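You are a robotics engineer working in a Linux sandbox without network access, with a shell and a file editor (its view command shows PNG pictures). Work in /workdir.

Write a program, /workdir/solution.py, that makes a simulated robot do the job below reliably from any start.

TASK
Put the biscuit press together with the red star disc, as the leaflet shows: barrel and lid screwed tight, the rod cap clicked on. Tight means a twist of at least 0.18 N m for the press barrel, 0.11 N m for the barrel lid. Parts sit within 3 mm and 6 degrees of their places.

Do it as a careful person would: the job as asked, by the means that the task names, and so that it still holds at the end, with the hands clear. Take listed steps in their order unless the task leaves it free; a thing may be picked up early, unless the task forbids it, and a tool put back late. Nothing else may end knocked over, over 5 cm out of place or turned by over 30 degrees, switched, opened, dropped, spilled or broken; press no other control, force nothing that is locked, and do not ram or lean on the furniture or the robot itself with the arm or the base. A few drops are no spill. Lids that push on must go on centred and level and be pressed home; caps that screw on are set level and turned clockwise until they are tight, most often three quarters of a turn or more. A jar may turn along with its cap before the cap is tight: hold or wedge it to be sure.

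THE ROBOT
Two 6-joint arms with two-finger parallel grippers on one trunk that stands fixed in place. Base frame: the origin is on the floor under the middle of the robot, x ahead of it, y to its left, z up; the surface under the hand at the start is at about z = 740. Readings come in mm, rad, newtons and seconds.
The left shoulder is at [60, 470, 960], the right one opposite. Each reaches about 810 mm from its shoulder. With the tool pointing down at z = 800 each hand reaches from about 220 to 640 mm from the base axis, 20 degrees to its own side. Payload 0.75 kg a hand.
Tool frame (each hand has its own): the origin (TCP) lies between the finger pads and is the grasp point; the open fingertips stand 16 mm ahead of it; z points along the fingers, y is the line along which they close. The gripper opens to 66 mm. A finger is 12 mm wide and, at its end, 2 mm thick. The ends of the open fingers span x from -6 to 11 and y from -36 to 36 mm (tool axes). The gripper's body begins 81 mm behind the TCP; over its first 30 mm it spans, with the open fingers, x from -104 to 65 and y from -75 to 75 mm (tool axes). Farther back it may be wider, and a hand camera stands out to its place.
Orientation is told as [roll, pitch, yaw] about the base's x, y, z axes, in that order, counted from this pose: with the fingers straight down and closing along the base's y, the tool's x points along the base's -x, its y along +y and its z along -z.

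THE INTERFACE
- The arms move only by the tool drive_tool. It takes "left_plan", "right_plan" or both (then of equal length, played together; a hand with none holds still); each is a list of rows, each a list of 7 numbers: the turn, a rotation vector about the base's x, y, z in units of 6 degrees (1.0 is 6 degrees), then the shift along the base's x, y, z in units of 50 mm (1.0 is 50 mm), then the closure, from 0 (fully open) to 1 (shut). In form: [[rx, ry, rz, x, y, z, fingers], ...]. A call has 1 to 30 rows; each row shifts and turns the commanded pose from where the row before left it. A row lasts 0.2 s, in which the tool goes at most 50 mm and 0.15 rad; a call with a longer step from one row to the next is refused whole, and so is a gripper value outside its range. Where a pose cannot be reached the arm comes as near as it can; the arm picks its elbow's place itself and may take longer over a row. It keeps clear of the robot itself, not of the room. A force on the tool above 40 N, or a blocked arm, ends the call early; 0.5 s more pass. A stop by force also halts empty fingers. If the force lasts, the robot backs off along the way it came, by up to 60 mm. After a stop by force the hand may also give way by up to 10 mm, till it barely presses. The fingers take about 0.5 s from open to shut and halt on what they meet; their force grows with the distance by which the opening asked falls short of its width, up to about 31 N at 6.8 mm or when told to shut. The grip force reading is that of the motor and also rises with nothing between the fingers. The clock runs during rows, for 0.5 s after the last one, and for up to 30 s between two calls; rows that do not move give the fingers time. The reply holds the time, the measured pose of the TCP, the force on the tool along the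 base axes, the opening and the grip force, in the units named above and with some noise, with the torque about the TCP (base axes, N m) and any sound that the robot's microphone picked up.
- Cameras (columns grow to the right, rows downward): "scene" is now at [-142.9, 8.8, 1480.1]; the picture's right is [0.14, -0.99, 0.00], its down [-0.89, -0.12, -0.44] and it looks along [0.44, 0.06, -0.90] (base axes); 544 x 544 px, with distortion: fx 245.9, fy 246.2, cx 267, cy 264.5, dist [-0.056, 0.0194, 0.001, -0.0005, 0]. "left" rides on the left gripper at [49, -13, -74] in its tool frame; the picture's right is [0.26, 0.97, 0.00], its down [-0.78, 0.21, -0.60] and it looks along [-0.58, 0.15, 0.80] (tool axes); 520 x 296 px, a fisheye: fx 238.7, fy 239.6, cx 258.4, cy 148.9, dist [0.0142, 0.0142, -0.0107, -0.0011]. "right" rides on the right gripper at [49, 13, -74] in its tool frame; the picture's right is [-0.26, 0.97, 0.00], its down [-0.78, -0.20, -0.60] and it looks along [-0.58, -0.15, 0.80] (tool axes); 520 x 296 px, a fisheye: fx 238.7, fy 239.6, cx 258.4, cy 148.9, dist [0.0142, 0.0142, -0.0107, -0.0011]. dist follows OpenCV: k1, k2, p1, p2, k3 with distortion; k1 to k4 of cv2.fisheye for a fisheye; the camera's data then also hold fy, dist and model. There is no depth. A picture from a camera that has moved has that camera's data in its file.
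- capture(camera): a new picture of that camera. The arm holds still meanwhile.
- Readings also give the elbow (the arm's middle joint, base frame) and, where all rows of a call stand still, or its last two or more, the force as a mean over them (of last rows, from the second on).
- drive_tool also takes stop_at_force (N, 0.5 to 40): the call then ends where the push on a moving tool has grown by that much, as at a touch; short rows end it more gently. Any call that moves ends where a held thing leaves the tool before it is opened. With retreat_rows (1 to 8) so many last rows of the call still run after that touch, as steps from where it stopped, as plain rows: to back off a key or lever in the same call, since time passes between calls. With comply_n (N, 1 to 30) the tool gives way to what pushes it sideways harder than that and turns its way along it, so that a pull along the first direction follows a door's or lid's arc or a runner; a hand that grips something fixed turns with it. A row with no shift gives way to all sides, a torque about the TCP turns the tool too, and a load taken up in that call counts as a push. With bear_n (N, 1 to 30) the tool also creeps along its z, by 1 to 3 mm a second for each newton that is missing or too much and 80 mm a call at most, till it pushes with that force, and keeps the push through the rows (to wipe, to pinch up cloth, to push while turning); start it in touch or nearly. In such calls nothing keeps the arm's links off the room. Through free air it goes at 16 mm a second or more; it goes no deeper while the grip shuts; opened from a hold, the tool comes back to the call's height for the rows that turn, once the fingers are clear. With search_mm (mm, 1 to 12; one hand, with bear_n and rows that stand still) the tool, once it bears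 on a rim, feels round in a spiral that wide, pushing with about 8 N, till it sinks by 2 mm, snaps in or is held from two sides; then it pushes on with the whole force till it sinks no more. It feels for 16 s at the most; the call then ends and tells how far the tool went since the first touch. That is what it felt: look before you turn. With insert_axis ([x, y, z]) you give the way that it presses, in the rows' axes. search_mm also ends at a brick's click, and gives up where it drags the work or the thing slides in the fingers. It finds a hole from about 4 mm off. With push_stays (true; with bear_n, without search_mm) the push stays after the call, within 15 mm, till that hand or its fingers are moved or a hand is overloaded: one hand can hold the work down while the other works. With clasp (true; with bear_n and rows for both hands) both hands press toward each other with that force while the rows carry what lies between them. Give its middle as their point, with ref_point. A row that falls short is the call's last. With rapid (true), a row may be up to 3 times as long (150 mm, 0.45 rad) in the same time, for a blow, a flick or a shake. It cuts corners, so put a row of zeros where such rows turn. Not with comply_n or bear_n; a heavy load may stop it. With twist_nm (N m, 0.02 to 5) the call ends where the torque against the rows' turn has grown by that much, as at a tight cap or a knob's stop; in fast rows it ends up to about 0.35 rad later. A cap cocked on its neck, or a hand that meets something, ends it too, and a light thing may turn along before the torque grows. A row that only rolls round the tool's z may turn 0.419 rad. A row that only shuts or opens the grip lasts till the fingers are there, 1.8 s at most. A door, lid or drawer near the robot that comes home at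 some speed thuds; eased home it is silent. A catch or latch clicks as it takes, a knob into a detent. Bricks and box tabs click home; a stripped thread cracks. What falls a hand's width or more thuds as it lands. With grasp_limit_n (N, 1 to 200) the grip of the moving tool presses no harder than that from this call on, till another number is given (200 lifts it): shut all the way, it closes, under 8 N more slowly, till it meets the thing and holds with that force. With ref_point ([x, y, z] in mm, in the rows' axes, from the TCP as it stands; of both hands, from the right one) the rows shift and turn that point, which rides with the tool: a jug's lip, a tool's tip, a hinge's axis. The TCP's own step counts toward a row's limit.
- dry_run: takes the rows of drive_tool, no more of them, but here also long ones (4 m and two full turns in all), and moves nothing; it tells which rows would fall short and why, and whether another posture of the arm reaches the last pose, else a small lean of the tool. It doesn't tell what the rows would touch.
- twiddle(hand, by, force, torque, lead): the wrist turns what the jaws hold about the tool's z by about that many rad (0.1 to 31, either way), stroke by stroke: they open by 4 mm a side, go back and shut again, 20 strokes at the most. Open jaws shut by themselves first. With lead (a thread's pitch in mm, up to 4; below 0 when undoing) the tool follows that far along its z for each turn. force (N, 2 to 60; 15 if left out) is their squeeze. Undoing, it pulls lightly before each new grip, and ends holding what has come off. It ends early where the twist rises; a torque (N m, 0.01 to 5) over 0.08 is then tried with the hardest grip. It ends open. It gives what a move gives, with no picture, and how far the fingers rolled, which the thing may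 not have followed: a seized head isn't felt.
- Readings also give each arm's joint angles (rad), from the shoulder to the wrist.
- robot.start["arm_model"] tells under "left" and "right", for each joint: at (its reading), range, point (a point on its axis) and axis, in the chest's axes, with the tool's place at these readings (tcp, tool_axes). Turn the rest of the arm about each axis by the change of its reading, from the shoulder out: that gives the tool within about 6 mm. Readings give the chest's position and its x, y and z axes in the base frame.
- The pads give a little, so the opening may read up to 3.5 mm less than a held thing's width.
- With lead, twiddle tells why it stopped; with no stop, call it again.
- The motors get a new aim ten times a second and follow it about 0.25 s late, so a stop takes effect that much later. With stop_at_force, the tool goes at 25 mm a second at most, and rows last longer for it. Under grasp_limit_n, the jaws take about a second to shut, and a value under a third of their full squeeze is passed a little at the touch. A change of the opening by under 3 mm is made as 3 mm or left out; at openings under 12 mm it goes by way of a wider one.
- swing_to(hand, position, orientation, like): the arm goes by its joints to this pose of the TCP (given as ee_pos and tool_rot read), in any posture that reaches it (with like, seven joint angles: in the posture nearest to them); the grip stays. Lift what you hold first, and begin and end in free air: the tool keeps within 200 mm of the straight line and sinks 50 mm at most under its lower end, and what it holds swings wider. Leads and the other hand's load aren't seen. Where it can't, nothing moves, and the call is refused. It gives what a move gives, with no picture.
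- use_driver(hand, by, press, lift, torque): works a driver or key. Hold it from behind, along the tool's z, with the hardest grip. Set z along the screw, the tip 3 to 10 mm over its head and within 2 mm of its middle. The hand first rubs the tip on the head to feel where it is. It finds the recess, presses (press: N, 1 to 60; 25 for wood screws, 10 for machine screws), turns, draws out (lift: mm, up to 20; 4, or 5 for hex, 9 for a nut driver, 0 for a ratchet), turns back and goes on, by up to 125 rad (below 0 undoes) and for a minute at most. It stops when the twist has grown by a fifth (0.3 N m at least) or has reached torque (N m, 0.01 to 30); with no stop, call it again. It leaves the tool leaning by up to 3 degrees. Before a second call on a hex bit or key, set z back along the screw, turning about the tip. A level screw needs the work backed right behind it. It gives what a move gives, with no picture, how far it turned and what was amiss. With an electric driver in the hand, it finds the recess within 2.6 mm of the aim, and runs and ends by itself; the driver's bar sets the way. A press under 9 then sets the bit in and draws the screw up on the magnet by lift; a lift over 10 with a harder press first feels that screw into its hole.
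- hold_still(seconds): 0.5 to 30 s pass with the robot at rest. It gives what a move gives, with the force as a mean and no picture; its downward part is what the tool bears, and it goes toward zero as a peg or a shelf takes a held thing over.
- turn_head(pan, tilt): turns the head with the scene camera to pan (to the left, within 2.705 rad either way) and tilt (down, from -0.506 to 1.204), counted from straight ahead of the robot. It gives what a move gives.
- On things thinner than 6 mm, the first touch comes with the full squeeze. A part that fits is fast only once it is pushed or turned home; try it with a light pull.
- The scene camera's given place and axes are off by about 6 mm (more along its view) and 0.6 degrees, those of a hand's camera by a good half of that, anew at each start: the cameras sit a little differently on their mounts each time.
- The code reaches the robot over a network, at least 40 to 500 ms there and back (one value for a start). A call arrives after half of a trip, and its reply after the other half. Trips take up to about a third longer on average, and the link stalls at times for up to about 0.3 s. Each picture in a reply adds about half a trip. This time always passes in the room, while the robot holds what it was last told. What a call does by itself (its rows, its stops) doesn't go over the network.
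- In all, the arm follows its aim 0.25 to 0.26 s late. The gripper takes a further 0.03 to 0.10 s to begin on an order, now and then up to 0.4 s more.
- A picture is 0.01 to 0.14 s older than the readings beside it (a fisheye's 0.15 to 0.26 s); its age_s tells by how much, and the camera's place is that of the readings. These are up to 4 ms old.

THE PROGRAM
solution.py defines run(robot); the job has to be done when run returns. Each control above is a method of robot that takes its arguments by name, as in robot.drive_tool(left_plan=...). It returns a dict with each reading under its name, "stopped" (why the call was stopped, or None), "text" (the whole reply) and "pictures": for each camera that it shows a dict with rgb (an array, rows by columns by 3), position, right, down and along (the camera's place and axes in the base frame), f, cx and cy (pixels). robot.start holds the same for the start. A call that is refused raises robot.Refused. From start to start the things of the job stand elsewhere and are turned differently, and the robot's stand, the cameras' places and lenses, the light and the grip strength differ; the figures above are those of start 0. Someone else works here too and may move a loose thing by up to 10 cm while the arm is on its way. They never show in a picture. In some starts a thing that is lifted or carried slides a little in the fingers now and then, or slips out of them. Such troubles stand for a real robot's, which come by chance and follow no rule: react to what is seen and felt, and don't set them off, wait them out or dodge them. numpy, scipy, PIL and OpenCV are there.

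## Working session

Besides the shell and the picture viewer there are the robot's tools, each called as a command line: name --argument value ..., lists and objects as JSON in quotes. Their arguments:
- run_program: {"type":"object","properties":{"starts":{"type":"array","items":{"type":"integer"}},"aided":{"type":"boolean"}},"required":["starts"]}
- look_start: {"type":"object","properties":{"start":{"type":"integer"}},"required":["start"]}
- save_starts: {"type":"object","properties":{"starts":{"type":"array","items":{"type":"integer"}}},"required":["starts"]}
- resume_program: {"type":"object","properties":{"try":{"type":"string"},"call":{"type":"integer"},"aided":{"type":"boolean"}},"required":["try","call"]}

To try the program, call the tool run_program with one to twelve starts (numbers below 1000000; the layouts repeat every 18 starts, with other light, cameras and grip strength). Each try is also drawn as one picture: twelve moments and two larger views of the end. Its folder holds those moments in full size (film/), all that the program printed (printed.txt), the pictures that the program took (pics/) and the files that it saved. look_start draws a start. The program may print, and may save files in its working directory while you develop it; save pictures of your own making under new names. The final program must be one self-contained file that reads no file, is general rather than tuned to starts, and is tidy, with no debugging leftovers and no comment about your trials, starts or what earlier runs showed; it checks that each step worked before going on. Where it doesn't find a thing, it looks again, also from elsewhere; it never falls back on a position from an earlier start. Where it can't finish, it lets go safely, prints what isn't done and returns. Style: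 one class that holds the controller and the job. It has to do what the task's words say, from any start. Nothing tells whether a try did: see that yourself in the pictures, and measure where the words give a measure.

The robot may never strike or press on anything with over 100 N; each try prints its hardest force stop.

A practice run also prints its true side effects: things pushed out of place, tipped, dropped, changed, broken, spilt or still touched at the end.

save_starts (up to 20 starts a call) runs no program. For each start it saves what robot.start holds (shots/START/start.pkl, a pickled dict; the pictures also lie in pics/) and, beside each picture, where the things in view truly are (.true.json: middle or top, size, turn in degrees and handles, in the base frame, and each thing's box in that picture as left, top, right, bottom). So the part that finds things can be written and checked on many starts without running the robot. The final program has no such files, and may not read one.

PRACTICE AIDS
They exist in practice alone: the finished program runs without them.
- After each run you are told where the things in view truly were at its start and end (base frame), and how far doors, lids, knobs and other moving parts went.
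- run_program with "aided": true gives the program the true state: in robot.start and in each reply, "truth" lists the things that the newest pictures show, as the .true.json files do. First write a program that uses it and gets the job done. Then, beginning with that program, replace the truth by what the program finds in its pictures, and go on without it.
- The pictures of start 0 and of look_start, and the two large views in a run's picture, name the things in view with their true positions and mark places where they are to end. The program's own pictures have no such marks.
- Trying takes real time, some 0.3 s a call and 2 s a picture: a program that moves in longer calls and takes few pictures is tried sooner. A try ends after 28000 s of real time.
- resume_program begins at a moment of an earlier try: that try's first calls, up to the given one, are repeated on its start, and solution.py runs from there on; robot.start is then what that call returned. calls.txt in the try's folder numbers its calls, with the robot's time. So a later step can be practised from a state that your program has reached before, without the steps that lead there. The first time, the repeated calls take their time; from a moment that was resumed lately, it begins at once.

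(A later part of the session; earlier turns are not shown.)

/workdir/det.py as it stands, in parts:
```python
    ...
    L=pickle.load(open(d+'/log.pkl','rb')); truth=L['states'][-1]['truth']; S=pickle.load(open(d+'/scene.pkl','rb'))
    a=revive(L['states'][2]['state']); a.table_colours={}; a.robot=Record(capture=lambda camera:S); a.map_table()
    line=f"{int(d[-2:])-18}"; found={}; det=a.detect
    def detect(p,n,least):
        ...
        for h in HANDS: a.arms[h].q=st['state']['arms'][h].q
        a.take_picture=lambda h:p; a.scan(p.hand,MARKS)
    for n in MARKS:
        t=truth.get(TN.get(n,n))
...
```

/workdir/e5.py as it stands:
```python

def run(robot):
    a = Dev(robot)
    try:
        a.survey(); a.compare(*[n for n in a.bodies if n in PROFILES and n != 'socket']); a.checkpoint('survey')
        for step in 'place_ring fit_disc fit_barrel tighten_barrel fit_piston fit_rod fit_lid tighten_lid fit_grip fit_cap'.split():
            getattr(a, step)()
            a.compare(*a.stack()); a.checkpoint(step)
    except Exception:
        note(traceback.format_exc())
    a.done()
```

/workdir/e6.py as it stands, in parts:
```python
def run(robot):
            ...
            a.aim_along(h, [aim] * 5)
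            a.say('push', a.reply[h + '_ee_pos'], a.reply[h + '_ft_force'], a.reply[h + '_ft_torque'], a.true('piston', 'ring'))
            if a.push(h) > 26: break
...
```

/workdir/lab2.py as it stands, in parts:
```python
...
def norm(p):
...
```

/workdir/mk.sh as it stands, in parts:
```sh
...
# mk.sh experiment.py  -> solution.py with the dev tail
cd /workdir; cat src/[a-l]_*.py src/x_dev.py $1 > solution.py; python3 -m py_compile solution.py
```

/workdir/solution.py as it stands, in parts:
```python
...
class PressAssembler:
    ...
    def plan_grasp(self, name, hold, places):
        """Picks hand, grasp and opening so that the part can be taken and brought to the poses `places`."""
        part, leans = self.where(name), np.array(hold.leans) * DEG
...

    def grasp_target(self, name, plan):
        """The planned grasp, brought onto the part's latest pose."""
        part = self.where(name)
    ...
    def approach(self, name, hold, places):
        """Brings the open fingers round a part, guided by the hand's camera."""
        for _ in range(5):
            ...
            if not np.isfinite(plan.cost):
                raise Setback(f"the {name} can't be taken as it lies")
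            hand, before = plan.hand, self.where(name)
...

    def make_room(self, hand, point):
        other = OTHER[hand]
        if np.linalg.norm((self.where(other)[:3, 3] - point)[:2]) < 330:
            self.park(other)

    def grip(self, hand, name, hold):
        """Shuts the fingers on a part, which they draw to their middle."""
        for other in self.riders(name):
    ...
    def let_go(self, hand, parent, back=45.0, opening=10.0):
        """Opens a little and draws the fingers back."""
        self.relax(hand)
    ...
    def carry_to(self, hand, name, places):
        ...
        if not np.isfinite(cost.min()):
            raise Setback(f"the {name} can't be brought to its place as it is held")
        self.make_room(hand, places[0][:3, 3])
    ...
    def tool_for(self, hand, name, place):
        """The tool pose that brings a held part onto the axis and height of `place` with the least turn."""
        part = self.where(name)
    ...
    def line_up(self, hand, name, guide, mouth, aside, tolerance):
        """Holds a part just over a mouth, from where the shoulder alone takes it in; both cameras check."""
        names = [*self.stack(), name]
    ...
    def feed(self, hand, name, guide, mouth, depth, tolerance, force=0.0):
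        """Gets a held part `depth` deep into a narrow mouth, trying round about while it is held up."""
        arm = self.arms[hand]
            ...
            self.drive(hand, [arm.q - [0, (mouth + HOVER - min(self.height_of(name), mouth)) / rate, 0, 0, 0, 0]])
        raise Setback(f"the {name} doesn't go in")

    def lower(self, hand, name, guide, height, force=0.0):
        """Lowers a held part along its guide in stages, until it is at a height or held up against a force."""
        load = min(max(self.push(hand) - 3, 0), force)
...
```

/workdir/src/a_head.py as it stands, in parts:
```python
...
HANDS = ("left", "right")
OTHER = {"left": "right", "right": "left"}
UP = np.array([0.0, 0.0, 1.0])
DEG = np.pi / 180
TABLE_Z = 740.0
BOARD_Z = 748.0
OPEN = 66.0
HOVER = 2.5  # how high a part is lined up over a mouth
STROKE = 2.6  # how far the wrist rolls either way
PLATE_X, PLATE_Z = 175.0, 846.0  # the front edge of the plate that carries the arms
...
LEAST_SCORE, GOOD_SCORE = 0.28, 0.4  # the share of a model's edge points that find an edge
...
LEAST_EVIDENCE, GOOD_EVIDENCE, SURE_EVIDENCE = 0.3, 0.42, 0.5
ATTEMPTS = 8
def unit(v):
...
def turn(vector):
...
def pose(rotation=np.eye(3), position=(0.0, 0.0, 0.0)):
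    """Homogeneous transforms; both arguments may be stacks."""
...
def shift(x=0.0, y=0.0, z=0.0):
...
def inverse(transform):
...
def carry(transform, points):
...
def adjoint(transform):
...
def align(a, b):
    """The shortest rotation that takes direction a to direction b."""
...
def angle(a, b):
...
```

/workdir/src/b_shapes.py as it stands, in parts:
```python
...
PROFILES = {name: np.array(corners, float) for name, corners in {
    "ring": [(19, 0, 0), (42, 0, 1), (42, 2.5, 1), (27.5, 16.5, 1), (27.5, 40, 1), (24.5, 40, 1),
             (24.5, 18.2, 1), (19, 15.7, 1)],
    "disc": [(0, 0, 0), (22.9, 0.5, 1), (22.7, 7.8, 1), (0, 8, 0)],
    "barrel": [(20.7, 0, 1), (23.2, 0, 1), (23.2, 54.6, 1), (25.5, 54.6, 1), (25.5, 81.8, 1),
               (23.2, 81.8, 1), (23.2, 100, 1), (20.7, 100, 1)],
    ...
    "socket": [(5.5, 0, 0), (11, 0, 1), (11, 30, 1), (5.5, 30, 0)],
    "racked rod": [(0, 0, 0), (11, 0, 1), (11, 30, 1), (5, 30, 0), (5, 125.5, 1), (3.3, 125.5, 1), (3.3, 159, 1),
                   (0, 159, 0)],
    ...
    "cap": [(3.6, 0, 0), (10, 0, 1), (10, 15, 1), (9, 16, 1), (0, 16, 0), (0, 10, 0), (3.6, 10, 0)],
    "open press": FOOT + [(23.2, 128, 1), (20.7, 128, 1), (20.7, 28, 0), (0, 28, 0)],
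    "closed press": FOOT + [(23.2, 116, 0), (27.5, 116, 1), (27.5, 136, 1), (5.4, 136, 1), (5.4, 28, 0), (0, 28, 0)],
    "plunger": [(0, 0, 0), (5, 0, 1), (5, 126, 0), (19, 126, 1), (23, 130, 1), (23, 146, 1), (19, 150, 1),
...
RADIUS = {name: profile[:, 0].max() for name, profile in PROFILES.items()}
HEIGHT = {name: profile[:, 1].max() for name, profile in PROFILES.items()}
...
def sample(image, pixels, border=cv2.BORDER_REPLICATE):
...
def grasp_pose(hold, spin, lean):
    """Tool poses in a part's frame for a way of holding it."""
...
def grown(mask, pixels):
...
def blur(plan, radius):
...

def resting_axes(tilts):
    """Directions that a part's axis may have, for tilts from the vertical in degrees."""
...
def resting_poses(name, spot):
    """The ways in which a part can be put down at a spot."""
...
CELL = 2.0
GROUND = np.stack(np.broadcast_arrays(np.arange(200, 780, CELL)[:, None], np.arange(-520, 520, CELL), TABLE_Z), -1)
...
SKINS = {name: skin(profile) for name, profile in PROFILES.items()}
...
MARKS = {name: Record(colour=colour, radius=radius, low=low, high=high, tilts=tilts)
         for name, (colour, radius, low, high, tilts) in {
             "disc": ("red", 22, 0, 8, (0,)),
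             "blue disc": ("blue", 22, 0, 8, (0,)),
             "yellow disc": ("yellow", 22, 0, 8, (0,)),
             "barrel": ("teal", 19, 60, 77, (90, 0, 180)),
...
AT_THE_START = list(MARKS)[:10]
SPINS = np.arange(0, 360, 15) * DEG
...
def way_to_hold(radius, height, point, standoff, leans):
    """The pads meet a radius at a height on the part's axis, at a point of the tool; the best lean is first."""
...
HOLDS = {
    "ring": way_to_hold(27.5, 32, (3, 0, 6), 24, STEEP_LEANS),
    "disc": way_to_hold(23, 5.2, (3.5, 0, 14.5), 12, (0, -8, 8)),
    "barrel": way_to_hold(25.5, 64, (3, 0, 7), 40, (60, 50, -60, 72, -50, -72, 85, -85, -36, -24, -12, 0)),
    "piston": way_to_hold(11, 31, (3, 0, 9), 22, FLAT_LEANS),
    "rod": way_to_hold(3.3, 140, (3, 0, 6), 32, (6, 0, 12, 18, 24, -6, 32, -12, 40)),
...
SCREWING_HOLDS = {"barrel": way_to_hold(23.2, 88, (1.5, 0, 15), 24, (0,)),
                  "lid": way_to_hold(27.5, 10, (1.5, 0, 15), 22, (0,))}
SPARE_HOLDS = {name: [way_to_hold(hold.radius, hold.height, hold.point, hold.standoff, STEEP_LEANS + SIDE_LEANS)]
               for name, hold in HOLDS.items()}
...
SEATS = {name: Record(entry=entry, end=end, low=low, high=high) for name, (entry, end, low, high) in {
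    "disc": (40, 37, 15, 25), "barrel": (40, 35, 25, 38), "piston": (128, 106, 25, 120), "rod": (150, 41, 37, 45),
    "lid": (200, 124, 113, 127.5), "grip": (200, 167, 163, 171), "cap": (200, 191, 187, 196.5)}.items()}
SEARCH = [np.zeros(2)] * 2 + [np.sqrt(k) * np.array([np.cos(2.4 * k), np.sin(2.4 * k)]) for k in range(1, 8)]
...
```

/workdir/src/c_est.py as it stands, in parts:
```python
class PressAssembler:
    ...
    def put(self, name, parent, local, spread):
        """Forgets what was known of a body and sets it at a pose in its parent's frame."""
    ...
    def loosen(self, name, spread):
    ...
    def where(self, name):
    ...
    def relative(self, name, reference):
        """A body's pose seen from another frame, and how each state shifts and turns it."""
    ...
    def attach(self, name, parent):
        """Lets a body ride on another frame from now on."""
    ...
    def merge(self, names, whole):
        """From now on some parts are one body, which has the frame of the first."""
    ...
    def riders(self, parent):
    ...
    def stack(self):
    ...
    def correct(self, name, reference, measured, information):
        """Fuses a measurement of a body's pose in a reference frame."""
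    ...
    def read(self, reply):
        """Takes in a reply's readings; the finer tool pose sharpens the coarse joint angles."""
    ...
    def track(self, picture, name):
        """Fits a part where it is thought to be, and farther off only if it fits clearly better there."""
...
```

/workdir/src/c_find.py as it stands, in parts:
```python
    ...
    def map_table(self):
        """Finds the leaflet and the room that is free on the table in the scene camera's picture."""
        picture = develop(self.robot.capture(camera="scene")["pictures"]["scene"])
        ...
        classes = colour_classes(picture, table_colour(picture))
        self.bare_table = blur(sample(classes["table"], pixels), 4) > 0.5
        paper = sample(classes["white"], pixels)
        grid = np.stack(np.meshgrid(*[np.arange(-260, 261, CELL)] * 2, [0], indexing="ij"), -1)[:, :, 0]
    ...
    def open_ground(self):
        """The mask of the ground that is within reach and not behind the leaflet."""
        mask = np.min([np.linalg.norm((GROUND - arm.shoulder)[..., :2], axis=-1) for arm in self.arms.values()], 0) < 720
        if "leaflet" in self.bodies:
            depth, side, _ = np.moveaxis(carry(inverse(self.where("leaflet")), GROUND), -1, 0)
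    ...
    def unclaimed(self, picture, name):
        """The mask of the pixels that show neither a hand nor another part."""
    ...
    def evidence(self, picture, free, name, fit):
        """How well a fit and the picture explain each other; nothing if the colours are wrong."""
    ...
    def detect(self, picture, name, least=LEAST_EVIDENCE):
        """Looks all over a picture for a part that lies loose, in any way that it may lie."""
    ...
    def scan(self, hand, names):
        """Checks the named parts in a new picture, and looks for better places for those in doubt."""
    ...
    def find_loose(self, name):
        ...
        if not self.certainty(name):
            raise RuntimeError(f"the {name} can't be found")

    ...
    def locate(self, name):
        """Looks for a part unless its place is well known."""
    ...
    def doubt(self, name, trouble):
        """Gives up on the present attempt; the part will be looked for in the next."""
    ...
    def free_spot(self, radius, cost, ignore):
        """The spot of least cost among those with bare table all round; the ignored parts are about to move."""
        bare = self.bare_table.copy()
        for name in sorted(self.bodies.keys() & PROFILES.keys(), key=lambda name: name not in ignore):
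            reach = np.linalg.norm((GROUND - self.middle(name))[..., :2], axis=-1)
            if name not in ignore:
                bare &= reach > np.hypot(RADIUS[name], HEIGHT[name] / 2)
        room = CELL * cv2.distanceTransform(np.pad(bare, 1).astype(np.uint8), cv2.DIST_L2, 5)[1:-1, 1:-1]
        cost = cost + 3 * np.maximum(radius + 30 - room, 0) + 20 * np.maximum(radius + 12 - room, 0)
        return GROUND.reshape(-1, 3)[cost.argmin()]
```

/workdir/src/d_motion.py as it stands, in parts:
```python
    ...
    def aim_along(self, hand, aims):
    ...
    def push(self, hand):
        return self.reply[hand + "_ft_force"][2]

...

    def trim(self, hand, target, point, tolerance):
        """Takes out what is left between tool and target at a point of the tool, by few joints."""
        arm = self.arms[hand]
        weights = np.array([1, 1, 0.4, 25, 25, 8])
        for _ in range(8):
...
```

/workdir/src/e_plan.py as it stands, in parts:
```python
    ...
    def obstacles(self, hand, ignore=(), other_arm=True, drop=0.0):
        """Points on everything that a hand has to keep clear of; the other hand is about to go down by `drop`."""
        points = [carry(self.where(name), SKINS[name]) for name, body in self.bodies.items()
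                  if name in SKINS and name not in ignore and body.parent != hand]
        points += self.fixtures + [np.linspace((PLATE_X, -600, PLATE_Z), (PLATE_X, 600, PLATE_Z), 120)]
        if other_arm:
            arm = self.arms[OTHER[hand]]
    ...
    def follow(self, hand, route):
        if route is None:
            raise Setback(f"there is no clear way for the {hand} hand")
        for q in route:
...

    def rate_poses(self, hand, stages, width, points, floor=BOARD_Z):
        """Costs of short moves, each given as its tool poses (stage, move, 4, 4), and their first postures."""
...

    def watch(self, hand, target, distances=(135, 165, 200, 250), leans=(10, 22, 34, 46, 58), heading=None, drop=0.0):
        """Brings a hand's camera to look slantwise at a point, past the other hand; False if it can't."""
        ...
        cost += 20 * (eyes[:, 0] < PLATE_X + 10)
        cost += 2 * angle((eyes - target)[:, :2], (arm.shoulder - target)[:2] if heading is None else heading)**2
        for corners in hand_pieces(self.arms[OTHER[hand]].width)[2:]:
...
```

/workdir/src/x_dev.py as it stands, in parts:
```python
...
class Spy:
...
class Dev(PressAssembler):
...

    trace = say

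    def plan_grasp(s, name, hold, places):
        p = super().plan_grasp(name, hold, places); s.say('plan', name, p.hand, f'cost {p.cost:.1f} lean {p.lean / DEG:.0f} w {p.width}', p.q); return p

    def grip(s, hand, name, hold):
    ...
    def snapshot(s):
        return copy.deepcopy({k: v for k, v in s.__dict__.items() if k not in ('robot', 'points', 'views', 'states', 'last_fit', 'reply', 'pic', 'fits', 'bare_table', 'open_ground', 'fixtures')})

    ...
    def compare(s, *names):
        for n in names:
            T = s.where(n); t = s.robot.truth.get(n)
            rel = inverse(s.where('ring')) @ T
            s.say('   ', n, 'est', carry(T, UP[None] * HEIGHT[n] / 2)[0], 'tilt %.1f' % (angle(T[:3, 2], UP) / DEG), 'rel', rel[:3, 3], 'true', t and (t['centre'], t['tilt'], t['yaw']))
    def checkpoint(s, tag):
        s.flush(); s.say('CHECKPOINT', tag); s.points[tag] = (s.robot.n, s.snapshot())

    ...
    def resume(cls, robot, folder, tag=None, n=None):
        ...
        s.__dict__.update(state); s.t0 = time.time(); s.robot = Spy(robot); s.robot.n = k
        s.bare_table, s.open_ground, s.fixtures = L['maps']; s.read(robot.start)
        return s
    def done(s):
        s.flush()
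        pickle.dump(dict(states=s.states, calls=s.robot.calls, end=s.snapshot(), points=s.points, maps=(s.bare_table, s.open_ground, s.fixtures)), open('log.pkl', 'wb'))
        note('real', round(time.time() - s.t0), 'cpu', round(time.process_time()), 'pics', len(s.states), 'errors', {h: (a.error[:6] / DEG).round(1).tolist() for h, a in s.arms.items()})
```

View /workdir/v/m.png

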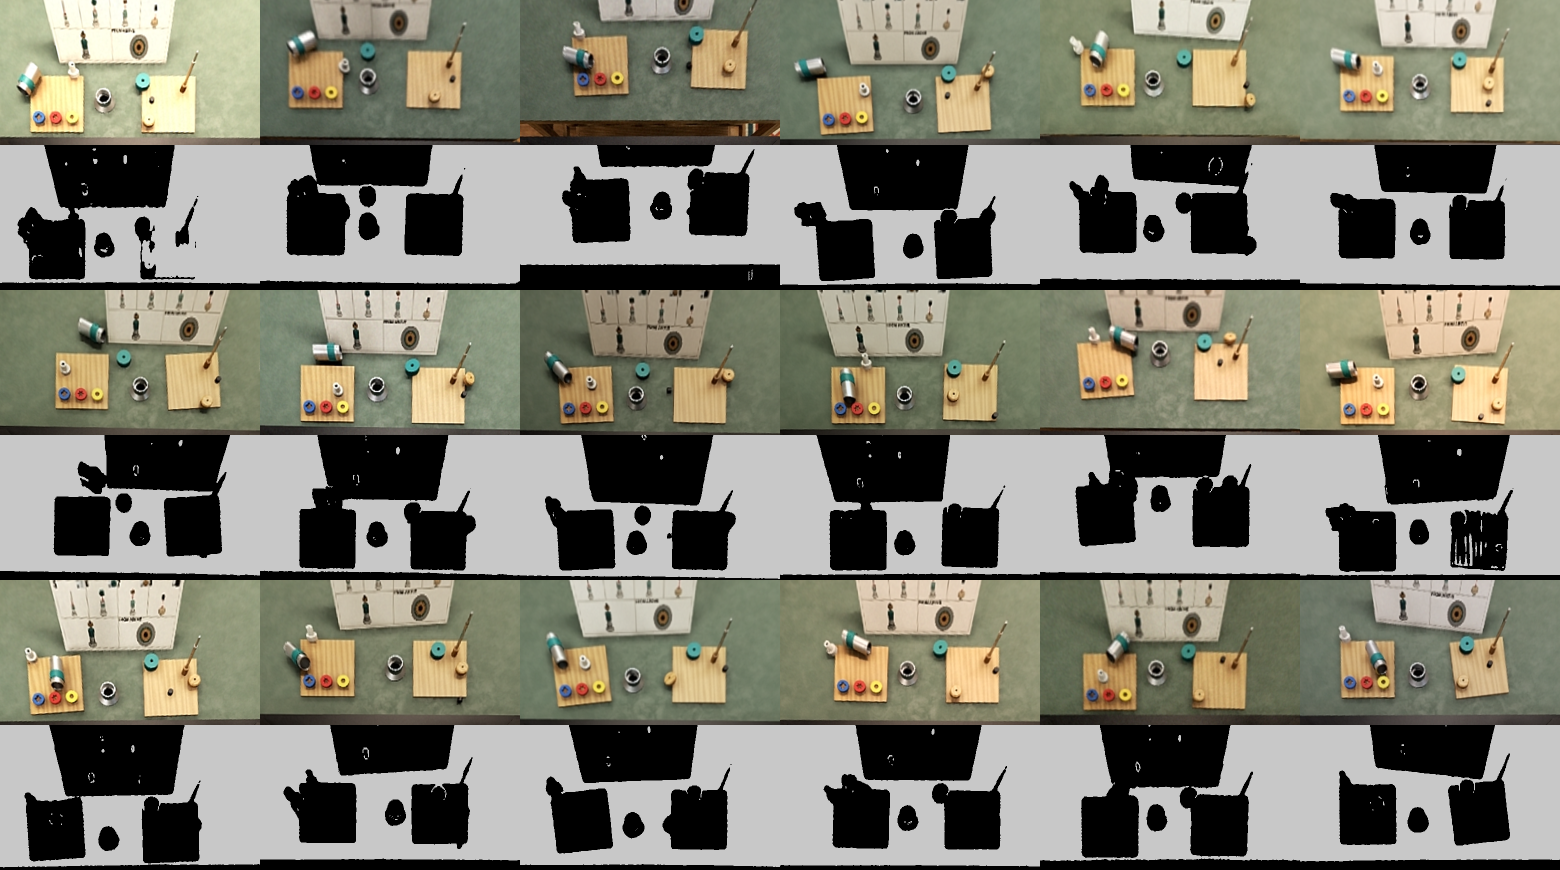

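```bash
cd /workdir && python3 - <<'E'
def sub(f,a,b,n=1):
    s=open(f).read(); assert s.count(a)>=1,(f,a); 
    if n==1: assert s.count(a)==1,(f,a,s.count(a))
    open(f,'w').write(s.replace(a,b))
F='src/c_find.py'
sub(F,'''        self.bare_table = blur(sample(classes["table"], pixels), 4) > 0.5
''','''        taken = blur(sample(classes["table"] * (picture.smooth[..., 0] < 240), pixels), 4) < 0.5
        taken = cv2.morphologyEx(taken.astype(np.uint8), cv2.MORPH_CLOSE, np.ones((7, 7)))
        self.bare_table = 1 - grown(cv2.morphologyEx(taken, cv2.MORPH_OPEN, np.ones((61, 61))), 2)
''')
sub(F,"Finds the leaflet and the room that is free on the table in the scene camera's picture.","Finds the leaflet, and the table between it and the boards, in the scene camera's picture.")
sub(F,'''        for name in sorted(self.bodies.keys() & PROFILES.keys(), key=lambda name: name not in ignore):
            reach = np.linalg.norm((GROUND - self.middle(name))[..., :2], axis=-1)
            if name not in ignore:
                bare &= reach > np.hypot(RADIUS[name], HEIGHT[name] / 2)
        room = CELL * cv2.distanceTransform(np.pad(bare, 1).astype(np.uint8), cv2.DIST_L2, 5)[1:-1, 1:-1]
''','''        for name in (self.bodies.keys() & PROFILES.keys()) - set(ignore):
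            shadow = (carry(self.where(name), SKINS[name]) - GROUND[0, 0])[:, 1::-1] / CELL
            cv2.fillConvexPoly(bare, cv2.convexHull(shadow.astype(np.int32)), 0)
        room = CELL * cv2.distanceTransform(np.pad(bare, 1), cv2.DIST_L2, 5)[1:-1, 1:-1]
''')
sub(F,'''        mask = np.min([np.linalg.norm((GROUND - arm.shoulder)[..., :2], axis=-1) for arm in self.arms.values()], 0) < 720
''','''        mask = np.min([spacing_from(arm.shoulder) for arm in self.arms.values()], 0) < 720
''')
sub('src/b_shapes.py','''def resting_axes(''','''def spacing_from(point):
    """How far each cell of the ground is from a point, seen from above."""
    return np.linalg.norm((GROUND - point)[..., :2], axis=-1)


def resting_axes(''')
D='src/d_motion.py'
sub(D,'''    def trim(self, hand, target, point, tolerance):''','''    def trim(self, hand, target, point, tolerance, height_weight=0.4):''')
sub(D,"np.array([1, 1, 0.4, 25, 25, 8])","np.array([1, 1, height_weight, 25, 25, 8])")
P='src/e_plan.py'
sub(P,'''        points = [carry(self.where(name), SKINS[name]) for name, body in self.bodies.items()
                  if name in SKINS and name not in ignore and body.parent != hand]
        points += self.fixtures + [np.linspace((PLATE_X, -600, PLATE_Z), (PLATE_X, 600, PLATE_Z), 120)]
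''','''        ignore = {hand, *self.riders(hand), *ignore}
        points = [carry(self.where(name), SKINS[name]) for name, body in self.bodies.items()
                  if name in SKINS and not {name, body.parent} & ignore]
        points.append(np.linspace((PLATE_X, -600, PLATE_Z), (PLATE_X, 600, PLATE_Z), 120))
''')
sub(P,"raise Setback","raise RuntimeError",2)
sub(P,"heading=None, drop=0.0","aside=0.0, drop=0.0")
sub(P,"(arm.shoulder - target)[:2] if heading is None else heading)**2","(turn(aside * UP) @ (arm.shoulder - target))[:2])**2")
sub(P,'''    def rate_poses(''','''    def make_room(self, hand, point):
        other = OTHER[hand]
        if np.linalg.norm((self.where(other)[:3, 3] - point)[:2]) < 330:
            self.park(other)

    def rate_poses(''')
E
cat > src/f_job.py <<'E'

    # ---- Handling

    def holder(self, name):
        parent = self.bodies[name].parent if name in self.bodies else None
        return parent if parent in HANDS else None

    def around(self, hand, name, place):
        """The obstacles to putting a part at a place; the press is none if that is where it goes."""
        onto_press = np.linalg.norm((place - self.where(self.base))[:2, 3]) < 15
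        return self.obstacles(hand, [name] + [self.base] * int(onto_press), other_arm=False)

    def plan_grasp(self, name, hold, places, part=None):
        """Picks hand, grasp and opening so that the part can be taken and brought to the poses `places`."""
        part, leans = self.where(name) if part is None else part, np.array(hold.leans) * DEG
        spin, lean = (grid.ravel() for grid in np.meshgrid(SPINS, leans))
        grasps = grasp_pose(hold, spin, lean)
        floor = min(BOARD_Z, carry(part, SKINS[name])[:, 2].min())
        options = []
        for hand in [hand for hand in HANDS if self.riders(hand) in ([], [name])]:
            cost = 0.4 * np.arange(len(leans))
            if len(places):
                stages = np.array([place @ grasps for place in places])
                there = self.rate_poses(hand, stages, 2 * hold.radius + 10, self.around(hand, name, places[-1]),
                                        TABLE_Z - 3)[1]
                cost += there.reshape(len(leans), -1).min(1)
            cost = np.repeat(cost, len(SPINS))
            stages = np.array([part @ grasps @ shift(z=-back) for back in (hold.standoff + 30, hold.standoff, 0)])
            points = self.obstacles(hand, [name], other_arm=False)
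            for width, penalty in ((min(OPEN, 2 * hold.radius + 20), 0), (2 * hold.radius + 9, 1.5)):
                q, here = self.rate_poses(hand, stages, width, points, floor)
                best = (cost + here).argmin()
                options.append(Record(cost=(cost + here)[best] + penalty, hand=hand, q=q[best], width=width,
                                      tool=part @ grasps[best], lean=lean[best], hold=hold))
        return min(options, key=lambda option: option.cost)

    def plan_carry(self, hand, name, places):
        """The posture, and its cost, for bringing a held part to the poses `places`, turned about its axis at will."""
        spins = pose(turn(SPINS[:, None] * UP))
        stages = np.array([place @ spins @ inverse(self.bodies[name].local) for place in places])
        q, cost = self.rate_poses(hand, stages, self.arms[hand].width + 6, self.around(hand, name, places[-1]),
                                  TABLE_Z - 6)
        cost += 0.3 * q[:, 5]**2
        return Record(cost=cost.min(), q=q[cost.argmin()])

    def grasp_target(self, name, plan):
        """The planned grasp, brought onto the part's latest pose."""
        part = self.where(name)
        closing = part[:3, :3].T @ plan.tool[:3, 1]
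        return part @ grasp_pose(plan.hold, np.array(np.arctan2(-closing[0], closing[1])), plan.lean)

    def recognise(self, hand, name, afresh=False):
        """Looks at a part, and at what it sits on, from near. Afresh, every way that it may lie is tried."""
        picture, parent = self.take_picture(hand), self.bodies[name].parent
        if parent is not None:
            self.observe(picture, parent)
        elif afresh and len(MARKS[name].tilts) > 1:
            tracked = self.evidence(picture, self.unclaimed(picture, name), name, self.track(picture, name))
            if self.detect(picture, name, max(tracked + 0.03, LEAST_EVIDENCE)):
                return True
        return self.observe(picture, name)

    def approach(self, name, hold, places):
        """Brings the open fingers round a part, guided by the hand's camera."""
        for _ in range(4):
            plan = self.plan_grasp(name, hold, places)
            if not np.isfinite(plan.cost):
                raise RuntimeError(f"the {name} can't be taken as it lies")
            hand, before = plan.hand, self.where(name)
            self.make_room(hand, plan.tool[:3, 3])
            self.set_fingers(hand, OPEN)
            self.travel(hand, plan.q)
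            if not self.recognise(hand, name, afresh=True):
                self.doubt(name, "isn't where it was seen")
            now = self.where(name)
            if np.linalg.norm((now - before)[:3, 3]) < 20 and angle(now[:3, 2], before[:3, 2]) < 9 * DEG:
                break
        else:
            self.doubt(name, "doesn't lie still")
        self.line(hand, self.grasp_target(name, plan) @ shift(z=-hold.standoff))
        if not self.recognise(hand, name):
            self.line(hand, self.where(hand) @ shift(z=-30))
            self.doubt(name, "isn't where it was seen")
        self.set_fingers(hand, plan.width)
        target = self.grasp_target(name, plan)
        self.trim(hand, target @ shift(z=-hold.standoff), hold.point, 1.5)
        self.line(hand, target @ shift(z=-1), speed=5)
        self.recognise(hand, name)
        self.trim(hand, self.grasp_target(name, plan), hold.point, 0.7, 1.1 if name == "disc" else 0.7)
        return hand

    def grip(self, hand, name, hold):
        """Shuts the fingers on a part, which they draw to their middle."""
        self.attach(name, hand)
        self.arms[hand].hold, self.bodies[name].play = hold, 1.0
        self.set_fingers(hand, 0)
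        self.check_hold(hand, name)
        body, middle = self.bodies[name], adjoint(shift(z=hold.height))
        self.covariance[body.at, body.at] += middle @ np.diag([1, 1, 0.7, 2 * DEG, 2 * DEG, 0])**2 @ middle.T
        centre = carry(body.local, hold.height * UP[None])[0] * (1, 0, 1)
        axis = body.local[:3, 2]
        pinched = pose(align(axis, unit(axis * (1, 0, 1))) @ body.local[:3, :3], centre) @ shift(z=-hold.height)
        closing = pinched[1, :3]
        rows = np.array([np.r_[closing, 0, 0, 0] / 0.5, np.r_[0, 0, 0, np.cross(UP, closing)] / (1 * DEG)])
        rows = rows @ np.linalg.inv(middle)
        self.correct(name, hand, pinched, rows.T @ rows)

    def check_hold(self, hand, name):
        """Ends the attempt if the fingers' opening says that they don't hold the part; it is taken to have fallen."""
        if abs(self.arms[hand].width - 2 * self.arms[hand].hold.radius + 1.5) > 3.5:
            self.let_go(hand, None, back=25)
            if self.bodies[name].parent is None:
                part = self.where(name)
                self.bodies[name].local = shift(z=min(0, BOARD_Z - carry(part, SKINS[name])[:, 2].min())) @ part
            self.doubt(name, "isn't between the fingers")

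    def let_go(self, hand, parent, back=45.0, opening=10.0):
        """Opens a little and draws the fingers back."""
        self.relax(hand)
        for name in self.riders(hand):
            self.attach(name, parent)
            self.loosen(name, [1] * 3 + [1 * DEG] * 2 + [0])
        self.set_fingers(hand, self.arms[hand].width + opening)
        self.line(hand, self.where(hand) @ shift(z=-back), speed=6)

    def pick(self, name, hold, places):
        """Grips a part and lifts it clear of what it lies on or in, unless it is on its way into the press."""
        hand = self.approach(name, hold, places)
        parent = self.bodies[name].parent
        self.grip(hand, name, hold)
        if not self.entered(name):
            lift = {None: 30, "socket": 45}.get(parent) or SEATS[name].entry + 15 - self.height_of(name)
            self.line(hand, shift(z=lift) @ self.where(hand), speed=6)
            self.check_hold(hand, name)
        self.look(hand, [name])
        return hand

    def take(self, name, places):
        """Gets a part into a hand in such a way that it can be brought to the poses `places`."""
        for _ in range(3):
            hand = self.holder(name)
            if hand is None:
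                self.locate(name)
                if np.isfinite(self.plan_grasp(name, HOLDS[name], places).cost):
                    hand = self.pick(name, HOLDS[name], places)
            if hand is not None:
                self.check_hold(hand, name)
                if self.arms[hand].hold is HOLDS[name] and np.isfinite(self.plan_carry(hand, name, places).cost):
                    return hand
            self.restage(name, places)
        raise RuntimeError(f"the {name} can't be taken in a way that suits")

    def restage(self, name, places):
        """Takes a part in any way, and puts it down at a spot from which it can be brought to `places`."""
        hand, options = self.holder(name), []
        cost = 0.2 * spacing_from(self.middle(name)) + 3 * np.maximum(330 - GROUND[..., 0], 0)
        cost += 3 * np.maximum(170 - spacing_from(self.middle(self.base)), 0) * (name != self.base)
        for arm in self.arms.values():
            spot = self.free_spot(np.hypot(RADIUS[name], HEIGHT[name] / 2),
                                  cost + np.abs(spacing_from(arm.shoulder) - 380), [name])
            for rest in resting_poses(name, spot):
                way = [shift(z=35) @ rest, rest]
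                onward = self.plan_grasp(name, HOLDS[name], places, rest).cost + 2 * (rest[2, 2] < 0.5)
                if np.isfinite(onward) and hand:
                    options.append((onward + self.plan_carry(hand, name, way).cost, None, way))
                elif np.isfinite(onward):
                    options += [(onward + 0.5 * rank + self.plan_grasp(name, hold, way).cost, hold, way)
                                for rank, hold in enumerate(SPARE_HOLDS[name])]
        cost, hold, way = min(options, key=lambda option: option[0], default=(np.inf, None, None))
        if not np.isfinite(cost):
            self.doubt(name, "can't be moved as it lies")
        self.set_down(hand or self.pick(name, hold, way), name, way)

    def carry_to(self, hand, name, places):
        plan = self.plan_carry(hand, name, places)
        if not np.isfinite(plan.cost):
            raise RuntimeError(f"the {name} can't be brought to its place as it is held")
        self.make_room(hand, places[0][:3, 3])
        self.travel(hand, plan.q)
        self.check_hold(hand, name)

    def tool_for(self, hand, name, place):
        """The tool pose that brings a held part onto the axis and height of `place` with the least turn."""
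        part = self.where(name)
        goal = pose(align(part[:3, 2], place[:3, 2]) @ part[:3, :3], place[:3, 3])
        return goal @ inverse(self.bodies[name].local)

    def set_down(self, hand, name, way):
        """Puts a held part on the table, at the last of the poses `way`."""
        self.carry_to(hand, name, way)
        self.look(hand, [name])
        above = self.tool_for(hand, name, shift(z=8) @ way[-1])
        self.line(hand, above)
        self.trim(hand, above, self.arms[hand].hold.point, 1.2)
        self.line(hand, shift(z=-12) @ above, speed=2.5, touching=True)
        self.let_go(hand, None)
        self.loosen(name, [2] * 3 + [3 * DEG] * 2 + [0])
        if not self.look(hand, [name])[name]:
            self.doubt(name, "didn't stay where it was put")
        self.bodies[name].evidence = SURE_EVIDENCE

    # ---- Fitting

    def level(self, height, guide=None):
        """The pose on a guide's axis, or the press's, at a height above the press's foot."""
        axis = self.where(guide or self.base)
        return axis @ shift(z=(carry(self.where(self.base), height * UP[None])[0] - axis[:3, 3]) @ axis[:3, 2])

    def height_of(self, name):
        return self.relative(name, self.base)[0][2, 3]

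    def entered(self, name, off=7.0, tilt=12 * DEG):
        """Whether a part is on the press's axis and has begun to go in."""
        part = self.relative(name, self.base)[0]
        return (name in SEATS and np.linalg.norm(part[:2, 3]) < off and part[2, 2] > np.cos(tilt)
                and SEATS[name].low - 5 < part[2, 3] < SEATS[name].entry - 2)

    def seated(self, name):
        return self.entered(name, 4.0, 8 * DEG) and SEATS[name].low < self.height_of(name) < SEATS[name].high

    def seat(self, name, height, play, doubt=0.5):
        """Tells the filter that a part sits on the press's axis, at a height that is known to `doubt`."""
        self.put(name, self.base, shift(z=height), [3 * play, 3 * play, doubt, 3 * DEG * play, 3 * DEG * play, 1e-3])
        self.bodies[name].play, self.bodies[name].evidence = play, SURE_EVIDENCE

    def supervise(self, hand, name, aside=0.0):
        """Sets the other hand's camera on the place where a held part goes in."""
        point = self.level(min(SEATS[name].entry, self.height_of(name)))[:3, 3]
        self.watch(OTHER[hand], point, aside=aside, drop=max(self.height_of(name) - SEATS[name].end, 0))

    def line_up(self, hand, name, guide, mouth, aside, tolerance):
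        """Holds a part just over a mouth, from where the shoulder alone takes it in; both cameras check."""
        names = [*self.stack(), name]
        foot = self.bodies[name].local[:3, 3]
        for _ in range(5):
            self.check_hold(hand, name)
            views = [self.look(side, names) for side in (OTHER[hand], hand)]
            for needed in (self.base, name):
                if not any(view[needed] for view in views):
                    self.doubt(needed, "doesn't show")
            entry = self.level(mouth, guide) @ shift(*aside)
            way = self.rates(hand, entry[:3, 3])[:, 1]
            hover = shift(*(HOVER * way / way[2])) @ entry
            miss = inverse(hover) @ self.where(name)
            self.trace('miss', miss[:3, 3], angle(miss[:3, 2], UP) / DEG)
            off = np.linalg.norm(miss[:2, 3])
            if off < tolerance and abs(miss[2, 3]) < 1.5 and miss[2, 2] > np.cos(1.5 * DEG):
                return
            target = self.tool_for(hand, name, hover)
            if miss[2, 3] > 5:
                if off > 2:
                    self.line(hand, shift(z=miss[2, 3] - 2) @ target, speed=4)
                self.line(hand, shift(z=1.5) @ target, speed=5)
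            self.trim(hand, target, foot, tolerance)
            if off < 1.5 and abs(miss[2, 3]) < 3:
                return

    def feed(self, hand, name, guide, mouth, depth, tolerance, force=0.0):
        """Gets a held part `depth` deep into a narrow mouth, trying round about while it is held up."""
        arm = self.arms[hand]
        if self.height_of(name) < mouth - depth - 1:
            return
        for count, aside in enumerate(SEARCH):
            if count in (2, 6):
                self.supervise(hand, name, (60 if count == 2 else -60) * DEG)
            self.line_up(hand, name, guide, mouth, aside * 0.6 * tolerance, tolerance)
            rate = -self.rates(hand, self.where(name)[:3, 3])[2, 1]
            for extra in (1, 3):
                step = (self.height_of(name) - mouth + depth + extra) / rate
                self.drive(hand, arm.q + np.outer([0.5, 1], [0, step, 0, 0, 0, 0]), touching=True)
                self.trace('sank', name, mouth, self.relative(name, self.base)[0][:3, 3], self.reply[hand + "_ft_force"], self.true(name, "ring"))
                if self.height_of(name) < mouth - depth:
                    return
            if force:
                lowest = self.where(hand)[2, 3] - (self.height_of(name) - mouth + depth)
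                self.press(hand, self.where(name)[:3, 3], force, lowest)
                self.trace('pressed', name, mouth, self.relative(name, self.base)[0][:3, 3], self.reply[hand + "_ft_force"], self.true(name, "ring"))
                if self.height_of(name) < mouth - depth:
                    return
                self.relax(hand)
            self.drive(hand, [arm.q - [0, (mouth + HOVER - min(self.height_of(name), mouth)) / rate, 0, 0, 0, 0]])
        raise RuntimeError(f"the {name} doesn't go in")

    def lower(self, hand, name, guide, height, force=0.0):
        """Lowers a held part along its guide in stages, until it is at a height or held up against a force."""
        load = min(max(self.push(hand) - 3, 0), force)
        for _ in range(30):
            self.check_hold(hand, name)
            before = self.height_of(name)
            if before < height + 1.5:
                break
            stage = max(height, before - (12 if load < 18 else 6))
            self.line(hand, self.tool_for(hand, name, self.level(stage, guide)), speed=4, touching=True,
                      load=load * self.share(hand, self.where(name)[:3, 3]))
            self.trace('lowered', name, stage, load, self.relative(name, self.base)[0][:3, 3], self.reply[hand + "_ft_force"], self.true(name, "ring"))
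            now = self.height_of(name)
            if now > before - 2 and (load >= force or self.push(hand) > force + 3):
                break
            load = np.clip(load + 0.45 * (now - stage), 0, force)

    def bring(self, name):
        """Fetches a part and holds it over the press, under the other hand's camera; None if it already sits."""
        hand = self.holder(name)
        if hand is None or not self.entered(name):
            self.place_press()
        if hand is None:
            self.locate(name)
            if self.seated(name):
                return None
        places = [self.level(SEATS[name].entry + 18), self.level(SEATS[name].end)]
        hand = self.take(name, places)
        if not self.entered(name):
            self.carry_to(hand, name, places)
        self.supervise(hand, name)
        return hand

    def release(self, hand, name, height, **how):
        """Lets go of a part on the press, and checks that it comes to sit at about a height."""
        self.let_go(hand, self.base, **how)
        self.confirm(name, height)

    def confirm(self, name, height):
        self.put(name, self.base, shift(z=height), np.zeros(6))
        self.locate(name)
        self.trace('confirm', name, height, self.relative(name, self.base)[0][:3, 2:].T)
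        if not self.seated(name):
            raise RuntimeError(f"the {name} doesn't sit right")

    def screw(self, name, torque, height):
        """Turns a part clockwise, stroke by stroke, until it takes a torque, and checks that it is down at a height.

        The hand's push holds the press on the table. It is raised as long as the press turns along too early.
        """
        self.seat(name, self.height_of(name), 0.15, 1.5)
        hold = SCREWING_HOLDS[name]
        hand = self.approach(name, hold, [])
        arm, force, twists = self.arms[hand], 10.0, [0.0] * 3
        for _ in range(9):
            self.drive(hand, np.linspace(arm.q, np.r_[arm.q[:5], -STROKE], 12)[1:])
            self.look(hand, self.stack())
            target = self.grasp_target(name, Record(tool=self.where(hand), hold=hold, lean=0.0))
            self.trim(hand, target, hold.point, 0.8)
            arm.hold, lowest = hold, self.where(hand)[2, 3] - 9
            self.set_fingers(hand, 0)
            self.check_hold(hand, name)
            tight = False
            while arm.q[5] < STROKE - 0.2 and not tight and len(twists) < 150:
                self.press(hand, self.where(name)[:3, 3], force, lowest)
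                roll = 0.2 if twists[-1] > 0.11 else min(1.1, STROKE - arm.q[5])
                self.aim_along(hand, [arm.aim + [0, 0, 0, 0, 0, roll]] * 3)
                twists.append(self.reply[hand + "_ft_torque"][2])
                self.trace('turned', arm.q[5], twists[-1], (arm.aim - arm.q - arm.bias)[5] * 1e3, self.reply[hand + "_ee_pos"], self.reply[hand + "_ft_force"], self.true(name, "ring"))
                tight = min(twists[-3:]) > 0.11 and np.mean(twists[-3:]) > torque
                if 0.11 < twists[-1] < torque + 0.02:
                    force = min(force + 3, 27)
            self.loosen(self.base, [3, 3, 0, 0, 0, 0])
            if tight:
                self.release(hand, name, height, back=hold.standoff)
                if abs(self.height_of(name) - height) < 3:
                    return
                break
            self.relax(hand)
            self.set_fingers(hand, OPEN)
            self.loosen(name, [0.2, 0.2, 2, 0, 0, 0])
        raise RuntimeError(f"the {name} isn't screwed home")
E
cat > src/g_steps.py <<'E'

    # ---- The job

    def place_press(self):
        """Stands the ring, with what is on it, where both hands reach well above it, unless it is about there."""
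        name = self.base
        if not self.holder(name):
            self.locate(name)
        if self.bodies[name].play < 1:
            return
        cost = np.max([spacing_from(arm.shoulder) for arm in self.arms.values()], 0)
        cost += 3 * np.maximum(310 - GROUND[..., 0], 0)
        site = shift(*self.free_spot(RADIUS[name], cost, self.stack() + sum(map(self.riders, HANDS), [])))
        miss = inverse(site) @ self.where(name)
        self.trace('site', site[:3, 3], miss[:3, 3])
        if self.holder(name) or np.linalg.norm(miss[:2, 3]) > 25 or miss[2, 2] < np.cos(4 * DEG):
            way = [shift(z=30) @ site, site]
            self.set_down(self.take(name, way), name, way)
        part = self.where(name)
        upright = pose(align(part[:3, 2], UP) @ part[:3, :3], (*part[:2, 3], TABLE_Z))
        self.correct(name, None, upright, np.diag([0, 0, 1 / 0.3, 1 / (0.2 * DEG), 1 / (0.2 * DEG), 0])**2)
        self.bodies[name].play = 0.05

    def fit_disc(self):
        if hand := self.bring("disc"):
            self.feed(hand, "disc", None, 40, 1.2, 0.8)
            self.release(hand, "disc", 20)
        self.seat("disc", 20, 0.3)

    def fit_barrel(self):
        if hand := self.bring("barrel"):
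            self.feed(hand, "barrel", None, 40, 3, 0.8)
            self.lower(hand, "barrel", None, 33)
            self.release(hand, "barrel", 35)
        self.screw("barrel", 0.28, 28)
        self.merge(["ring", "disc", "barrel"], "open press")

    def fit_piston(self):
        """The piston is a push fit. It is started here, and the rod pushes it home."""
        if hand := self.bring("piston"):
            self.feed(hand, "piston", None, 128, 6, 0.7, 28)
            self.lower(hand, "piston", None, 111, 28)
            self.release(hand, "piston", self.height_of("piston"), opening=6)
        self.bodies["piston"].play = 0.4

    def fit_rod(self):
        if "socket" not in self.bodies:
            self.locate("racked rod")
            self.merge(["racked rod"], "socket")
            self.put("rod", "socket", np.eye(4), [0.3] * 3 + [0.5 * DEG] * 2 + [1e-3])
            self.bodies["rod"].evidence = SURE_EVIDENCE
        if hand := self.bring("rod"):
            self.feed(hand, "rod", "piston", self.height_of("piston") + 38, 7, 1.0, 12)
            self.lower(hand, "rod", None, 31, 30)
            self.seat("piston", max(28, min(self.height_of("piston"), self.height_of("rod") - 13)), 0.1)
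            self.release(hand, "rod", 41)
        del self.bodies["piston"]
        self.seat("rod", 41, 0.3)

    def fit_lid(self):
        """The lid's hole passes the rod's tip and then its shoulder before the lid meets the barrel."""
        if hand := self.bring("lid"):
            self.feed(hand, "lid", "rod", 187, 7, 0.8)
            self.lower(hand, "lid", "rod", 159)
            self.feed(hand, "lid", "rod", 153, 7, 0.6)
            self.lower(hand, "lid", None, 133)
            self.feed(hand, "lid", None, 128, 2.5, 0.8)
            self.lower(hand, "lid", None, 121)
            self.release(hand, "lid", 124, back=70)
        self.screw("lid", 0.2, 116)
        self.merge(["open press", "lid"], "closed press")
        self.seat("rod", 41, 0.12)

    def fit_grip(self):
        if hand := self.bring("grip"):
            self.feed(hand, "grip", "rod", 200, 6, 0.6, 10)
            self.lower(hand, "grip", "rod", 165, 10)
            self.release(hand, "grip", 167)
        self.merge(["rod", "grip"], "plunger")
        self.snapped = False

    def fit_cap(self):
        """The cap is pressed on as it is held; if the fingers slide before it snaps, their tips press on its top."""
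        if hand := self.bring("cap"):
            self.feed(hand, "cap", "plunger", 200, 4, 0.5)
            self.lower(hand, "cap", "plunger", 191)
            self.snap_on(hand, (10, 15, 20), 4)
            self.release(hand, "cap", 192)
        if not self.snapped:
            self.seat("cap", 192.5, 0.15, 1)
            hand = self.approach("cap", FINGERTIPS, [])
            self.set_fingers(hand, 0)
            self.line(hand, shift(z=-9) @ self.where(hand), speed=2, touching=True)
            self.snap_on(hand, (12, 18, 24, 29, 33), 7)
            self.release(hand, "cap", 192, opening=OPEN)
        if not self.snapped:
            raise RuntimeError("the cap wasn't heard to click")

    def snap_on(self, hand, forces, travel):
        lowest = self.where(hand)[2, 3] - travel
        for force in forces:
            if not self.snapped:
                self.press(hand, self.level(200, "plunger")[:3, 3], force, lowest)
                self.trace('snap_on', force, self.where(hand)[2, 3] - lowest, self.reply[hand + "_ft_force"], self.true("cap", "ring"))

    def persist(self, step):
        """Tries a step again and again, each time from where things have got to; returns what is amiss, if anything."""
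        for _ in range(ATTEMPTS):
            try:
                return step()
            except (RuntimeError, self.robot.Refused) as trouble:
                self.trace('SETBACK', step.__name__, trouble)
                amiss = str(trouble)
        return amiss

    def stand_clear(self):
        """Puts down whatever is still held and takes the hands away."""
        for hand in HANDS:
            for name in self.riders(hand):
                if self.entered(name):
                    self.let_go(hand, self.base)
                else:
                    self.check_hold(hand, name)
                    self.restage(name, [])
        for hand in sorted(HANDS, key=lambda side: -self.where(side)[2, 3]):
            self.park(hand)

    def assemble(self):
        steps = {"find the parts": self.survey, "put in the red disc": self.fit_disc,
                 "screw in the barrel": self.fit_barrel, "put in the piston": self.fit_piston,
                 "put in the rod": self.fit_rod, "screw on the lid": self.fit_lid,
                 "put on the grip": self.fit_grip, "click on the cap": self.fit_cap}
        for count, step in enumerate(steps.values()):
            if amiss := self.persist(step):
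                print(f"Stopped because {amiss}. Not done: {', '.join(list(steps)[count:])}.")
                break
            self.trace('CHECKPOINT', step.__name__)
        if amiss := self.persist(self.stand_clear):
            print(f"The hands may not be clear, because {amiss}.")
E
python3 - <<'E'
import os
os.chdir('/workdir')
def sub(f,a,b,n=1):
    s=open(f).read(); assert s.count(a)>=1,(f,a); 
    if n==1: assert s.count(a)==1,(f,a,s.count(a))
    open(f,'w').write(s.replace(a,b))
sub('src/b_shapes.py','''SPARE_HOLDS = {''','''FINGERTIPS = way_to_hold(10, 23, (3.5, 0, 16.5), 10, (0,))  # over the cap, to press on it
SPARE_HOLDS = {''')
X='src/x_dev.py'
sub(X,'''    trace = say
''','''    def trace(s, *a):
        if a[0] == 'CHECKPOINT':
            s.compare(*([n for n in s.bodies if n in PROFILES] if a[1] == 'survey' else s.stack())); s.checkpoint(a[1])
        else: s.flush(); s.say(*a)
        if a[0] == 'SETBACK': s.points[f'setback{s.robot.n}'] = (s.robot.n, s.snapshot())

    def restage(s, name, places):
        s.say('RESTAGE', name); s.quiet = True
        try: super().restage(name, places)
        finally: s.quiet = False

    def find_loose(s, name):
        s.say('FIND', name); super().find_loose(name)

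    def sight_edges(s, picture, name, *a):
        super().sight_edges(picture, name, *a)
        if s.last_fit is not None: s.fits.append((name, s.last_fit.score > GOOD_SCORE, s.last_fit, np.zeros(6)))

    def find_on(s, holder, name, heights):
        r = super().find_on(holder, name, heights); f = s.last_fit
        if f is not None: s.fits.append((name, r, f, np.zeros(6)))
        s.flush(); return r
''')
sub(X,'''    def plan_grasp(s, name, hold, places):
        p = super().plan_grasp(name, hold, places); s.say('plan', name, p.hand, f'cost {p.cost:.1f} lean {p.lean / DEG:.0f} w {p.width}', p.q); return p
''','''    def plan_grasp(s, name, hold, places, part=None):
        p = super().plan_grasp(name, hold, places, part)
        if not getattr(s, 'quiet', 0): s.say('plan', name, p.hand, f'cost {p.cost:.1f} lean {p.lean / DEG:.0f} h {hold.height} w {p.width}', p.q)
        return p

    def approach(s, *a):
        s.quiet = False; return super().approach(*a)
''')
sub(X,"'bare_table', 'open_ground', 'fixtures')})","'bare_table')})")
sub(X,"t = s.robot.truth.get(n)\n            rel = inverse(s.where('ring')) @ T","t = s.robot.truth.get({'racked rod': 'rod', 'open press': 'ring', 'closed press': 'ring', 'plunger': 'rod'}.get(n, n))\n            rel = inverse(s.where(s.base)) @ T if s.base in s.bodies else T")
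sub(X,"s.bare_table, s.open_ground, s.fixtures = L['maps']; s.read(robot.start)","s.bare_table = L['maps']; s.read(robot.start)\n        for a in s.arms.values():\n            if hasattr(a, 'hold'): a.hold = next((h for h in HOLDS.values() if (h.radius, h.height, h.leans) == (a.hold.radius, a.hold.height, a.hold.leans)), a.hold)")
sub(X,"maps=(s.bare_table, s.open_ground, s.fixtures)","maps=s.bare_table")
open('e7.py','w').write('''

def run(robot):
    a = Dev(robot)
    try:
        a.assemble()
    except Exception:
        note(traceback.format_exc()); print('CRASH')
    a.done()
''')
sub('det.py',"a.table_colours={};","a.table_colours={}; a.base='ring';")
sub('det.py',"a.scan(p.hand,MARKS)","a.scan(p.hand,AT_THE_START); lf+=f' {a.last_fit.score:.2f}/{a.last_fit.count}' if a.last_fit else ' -'")
sub('det.py',"    for n in MARKS:","    pickle.dump({k:v for k,v in vars(a).items() if k not in ('robot','detect','take_picture','last_fit')},open(f'v/surv{int(d[-2:])-18}.pkl','wb'))\n    t=truth.get('leaflet'); T=a.where('leaflet')\n    if t: line+=f\" leaflet {(carry(T,np.array([[96.5,0,0]]))[0]-t['centre'])[:2].round()} {np.arctan2(T[1,0],T[0,0])/DEG-t['yaw']-90:.1f}\"+lf\n    for n in AT_THE_START:")
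sub('det.py',"found={};","found={}; lf='';")
E
./mk.sh e7.py && ./det.sh | cut -c1-330
```

```text
bash: ./det.sh: Permission denied
```

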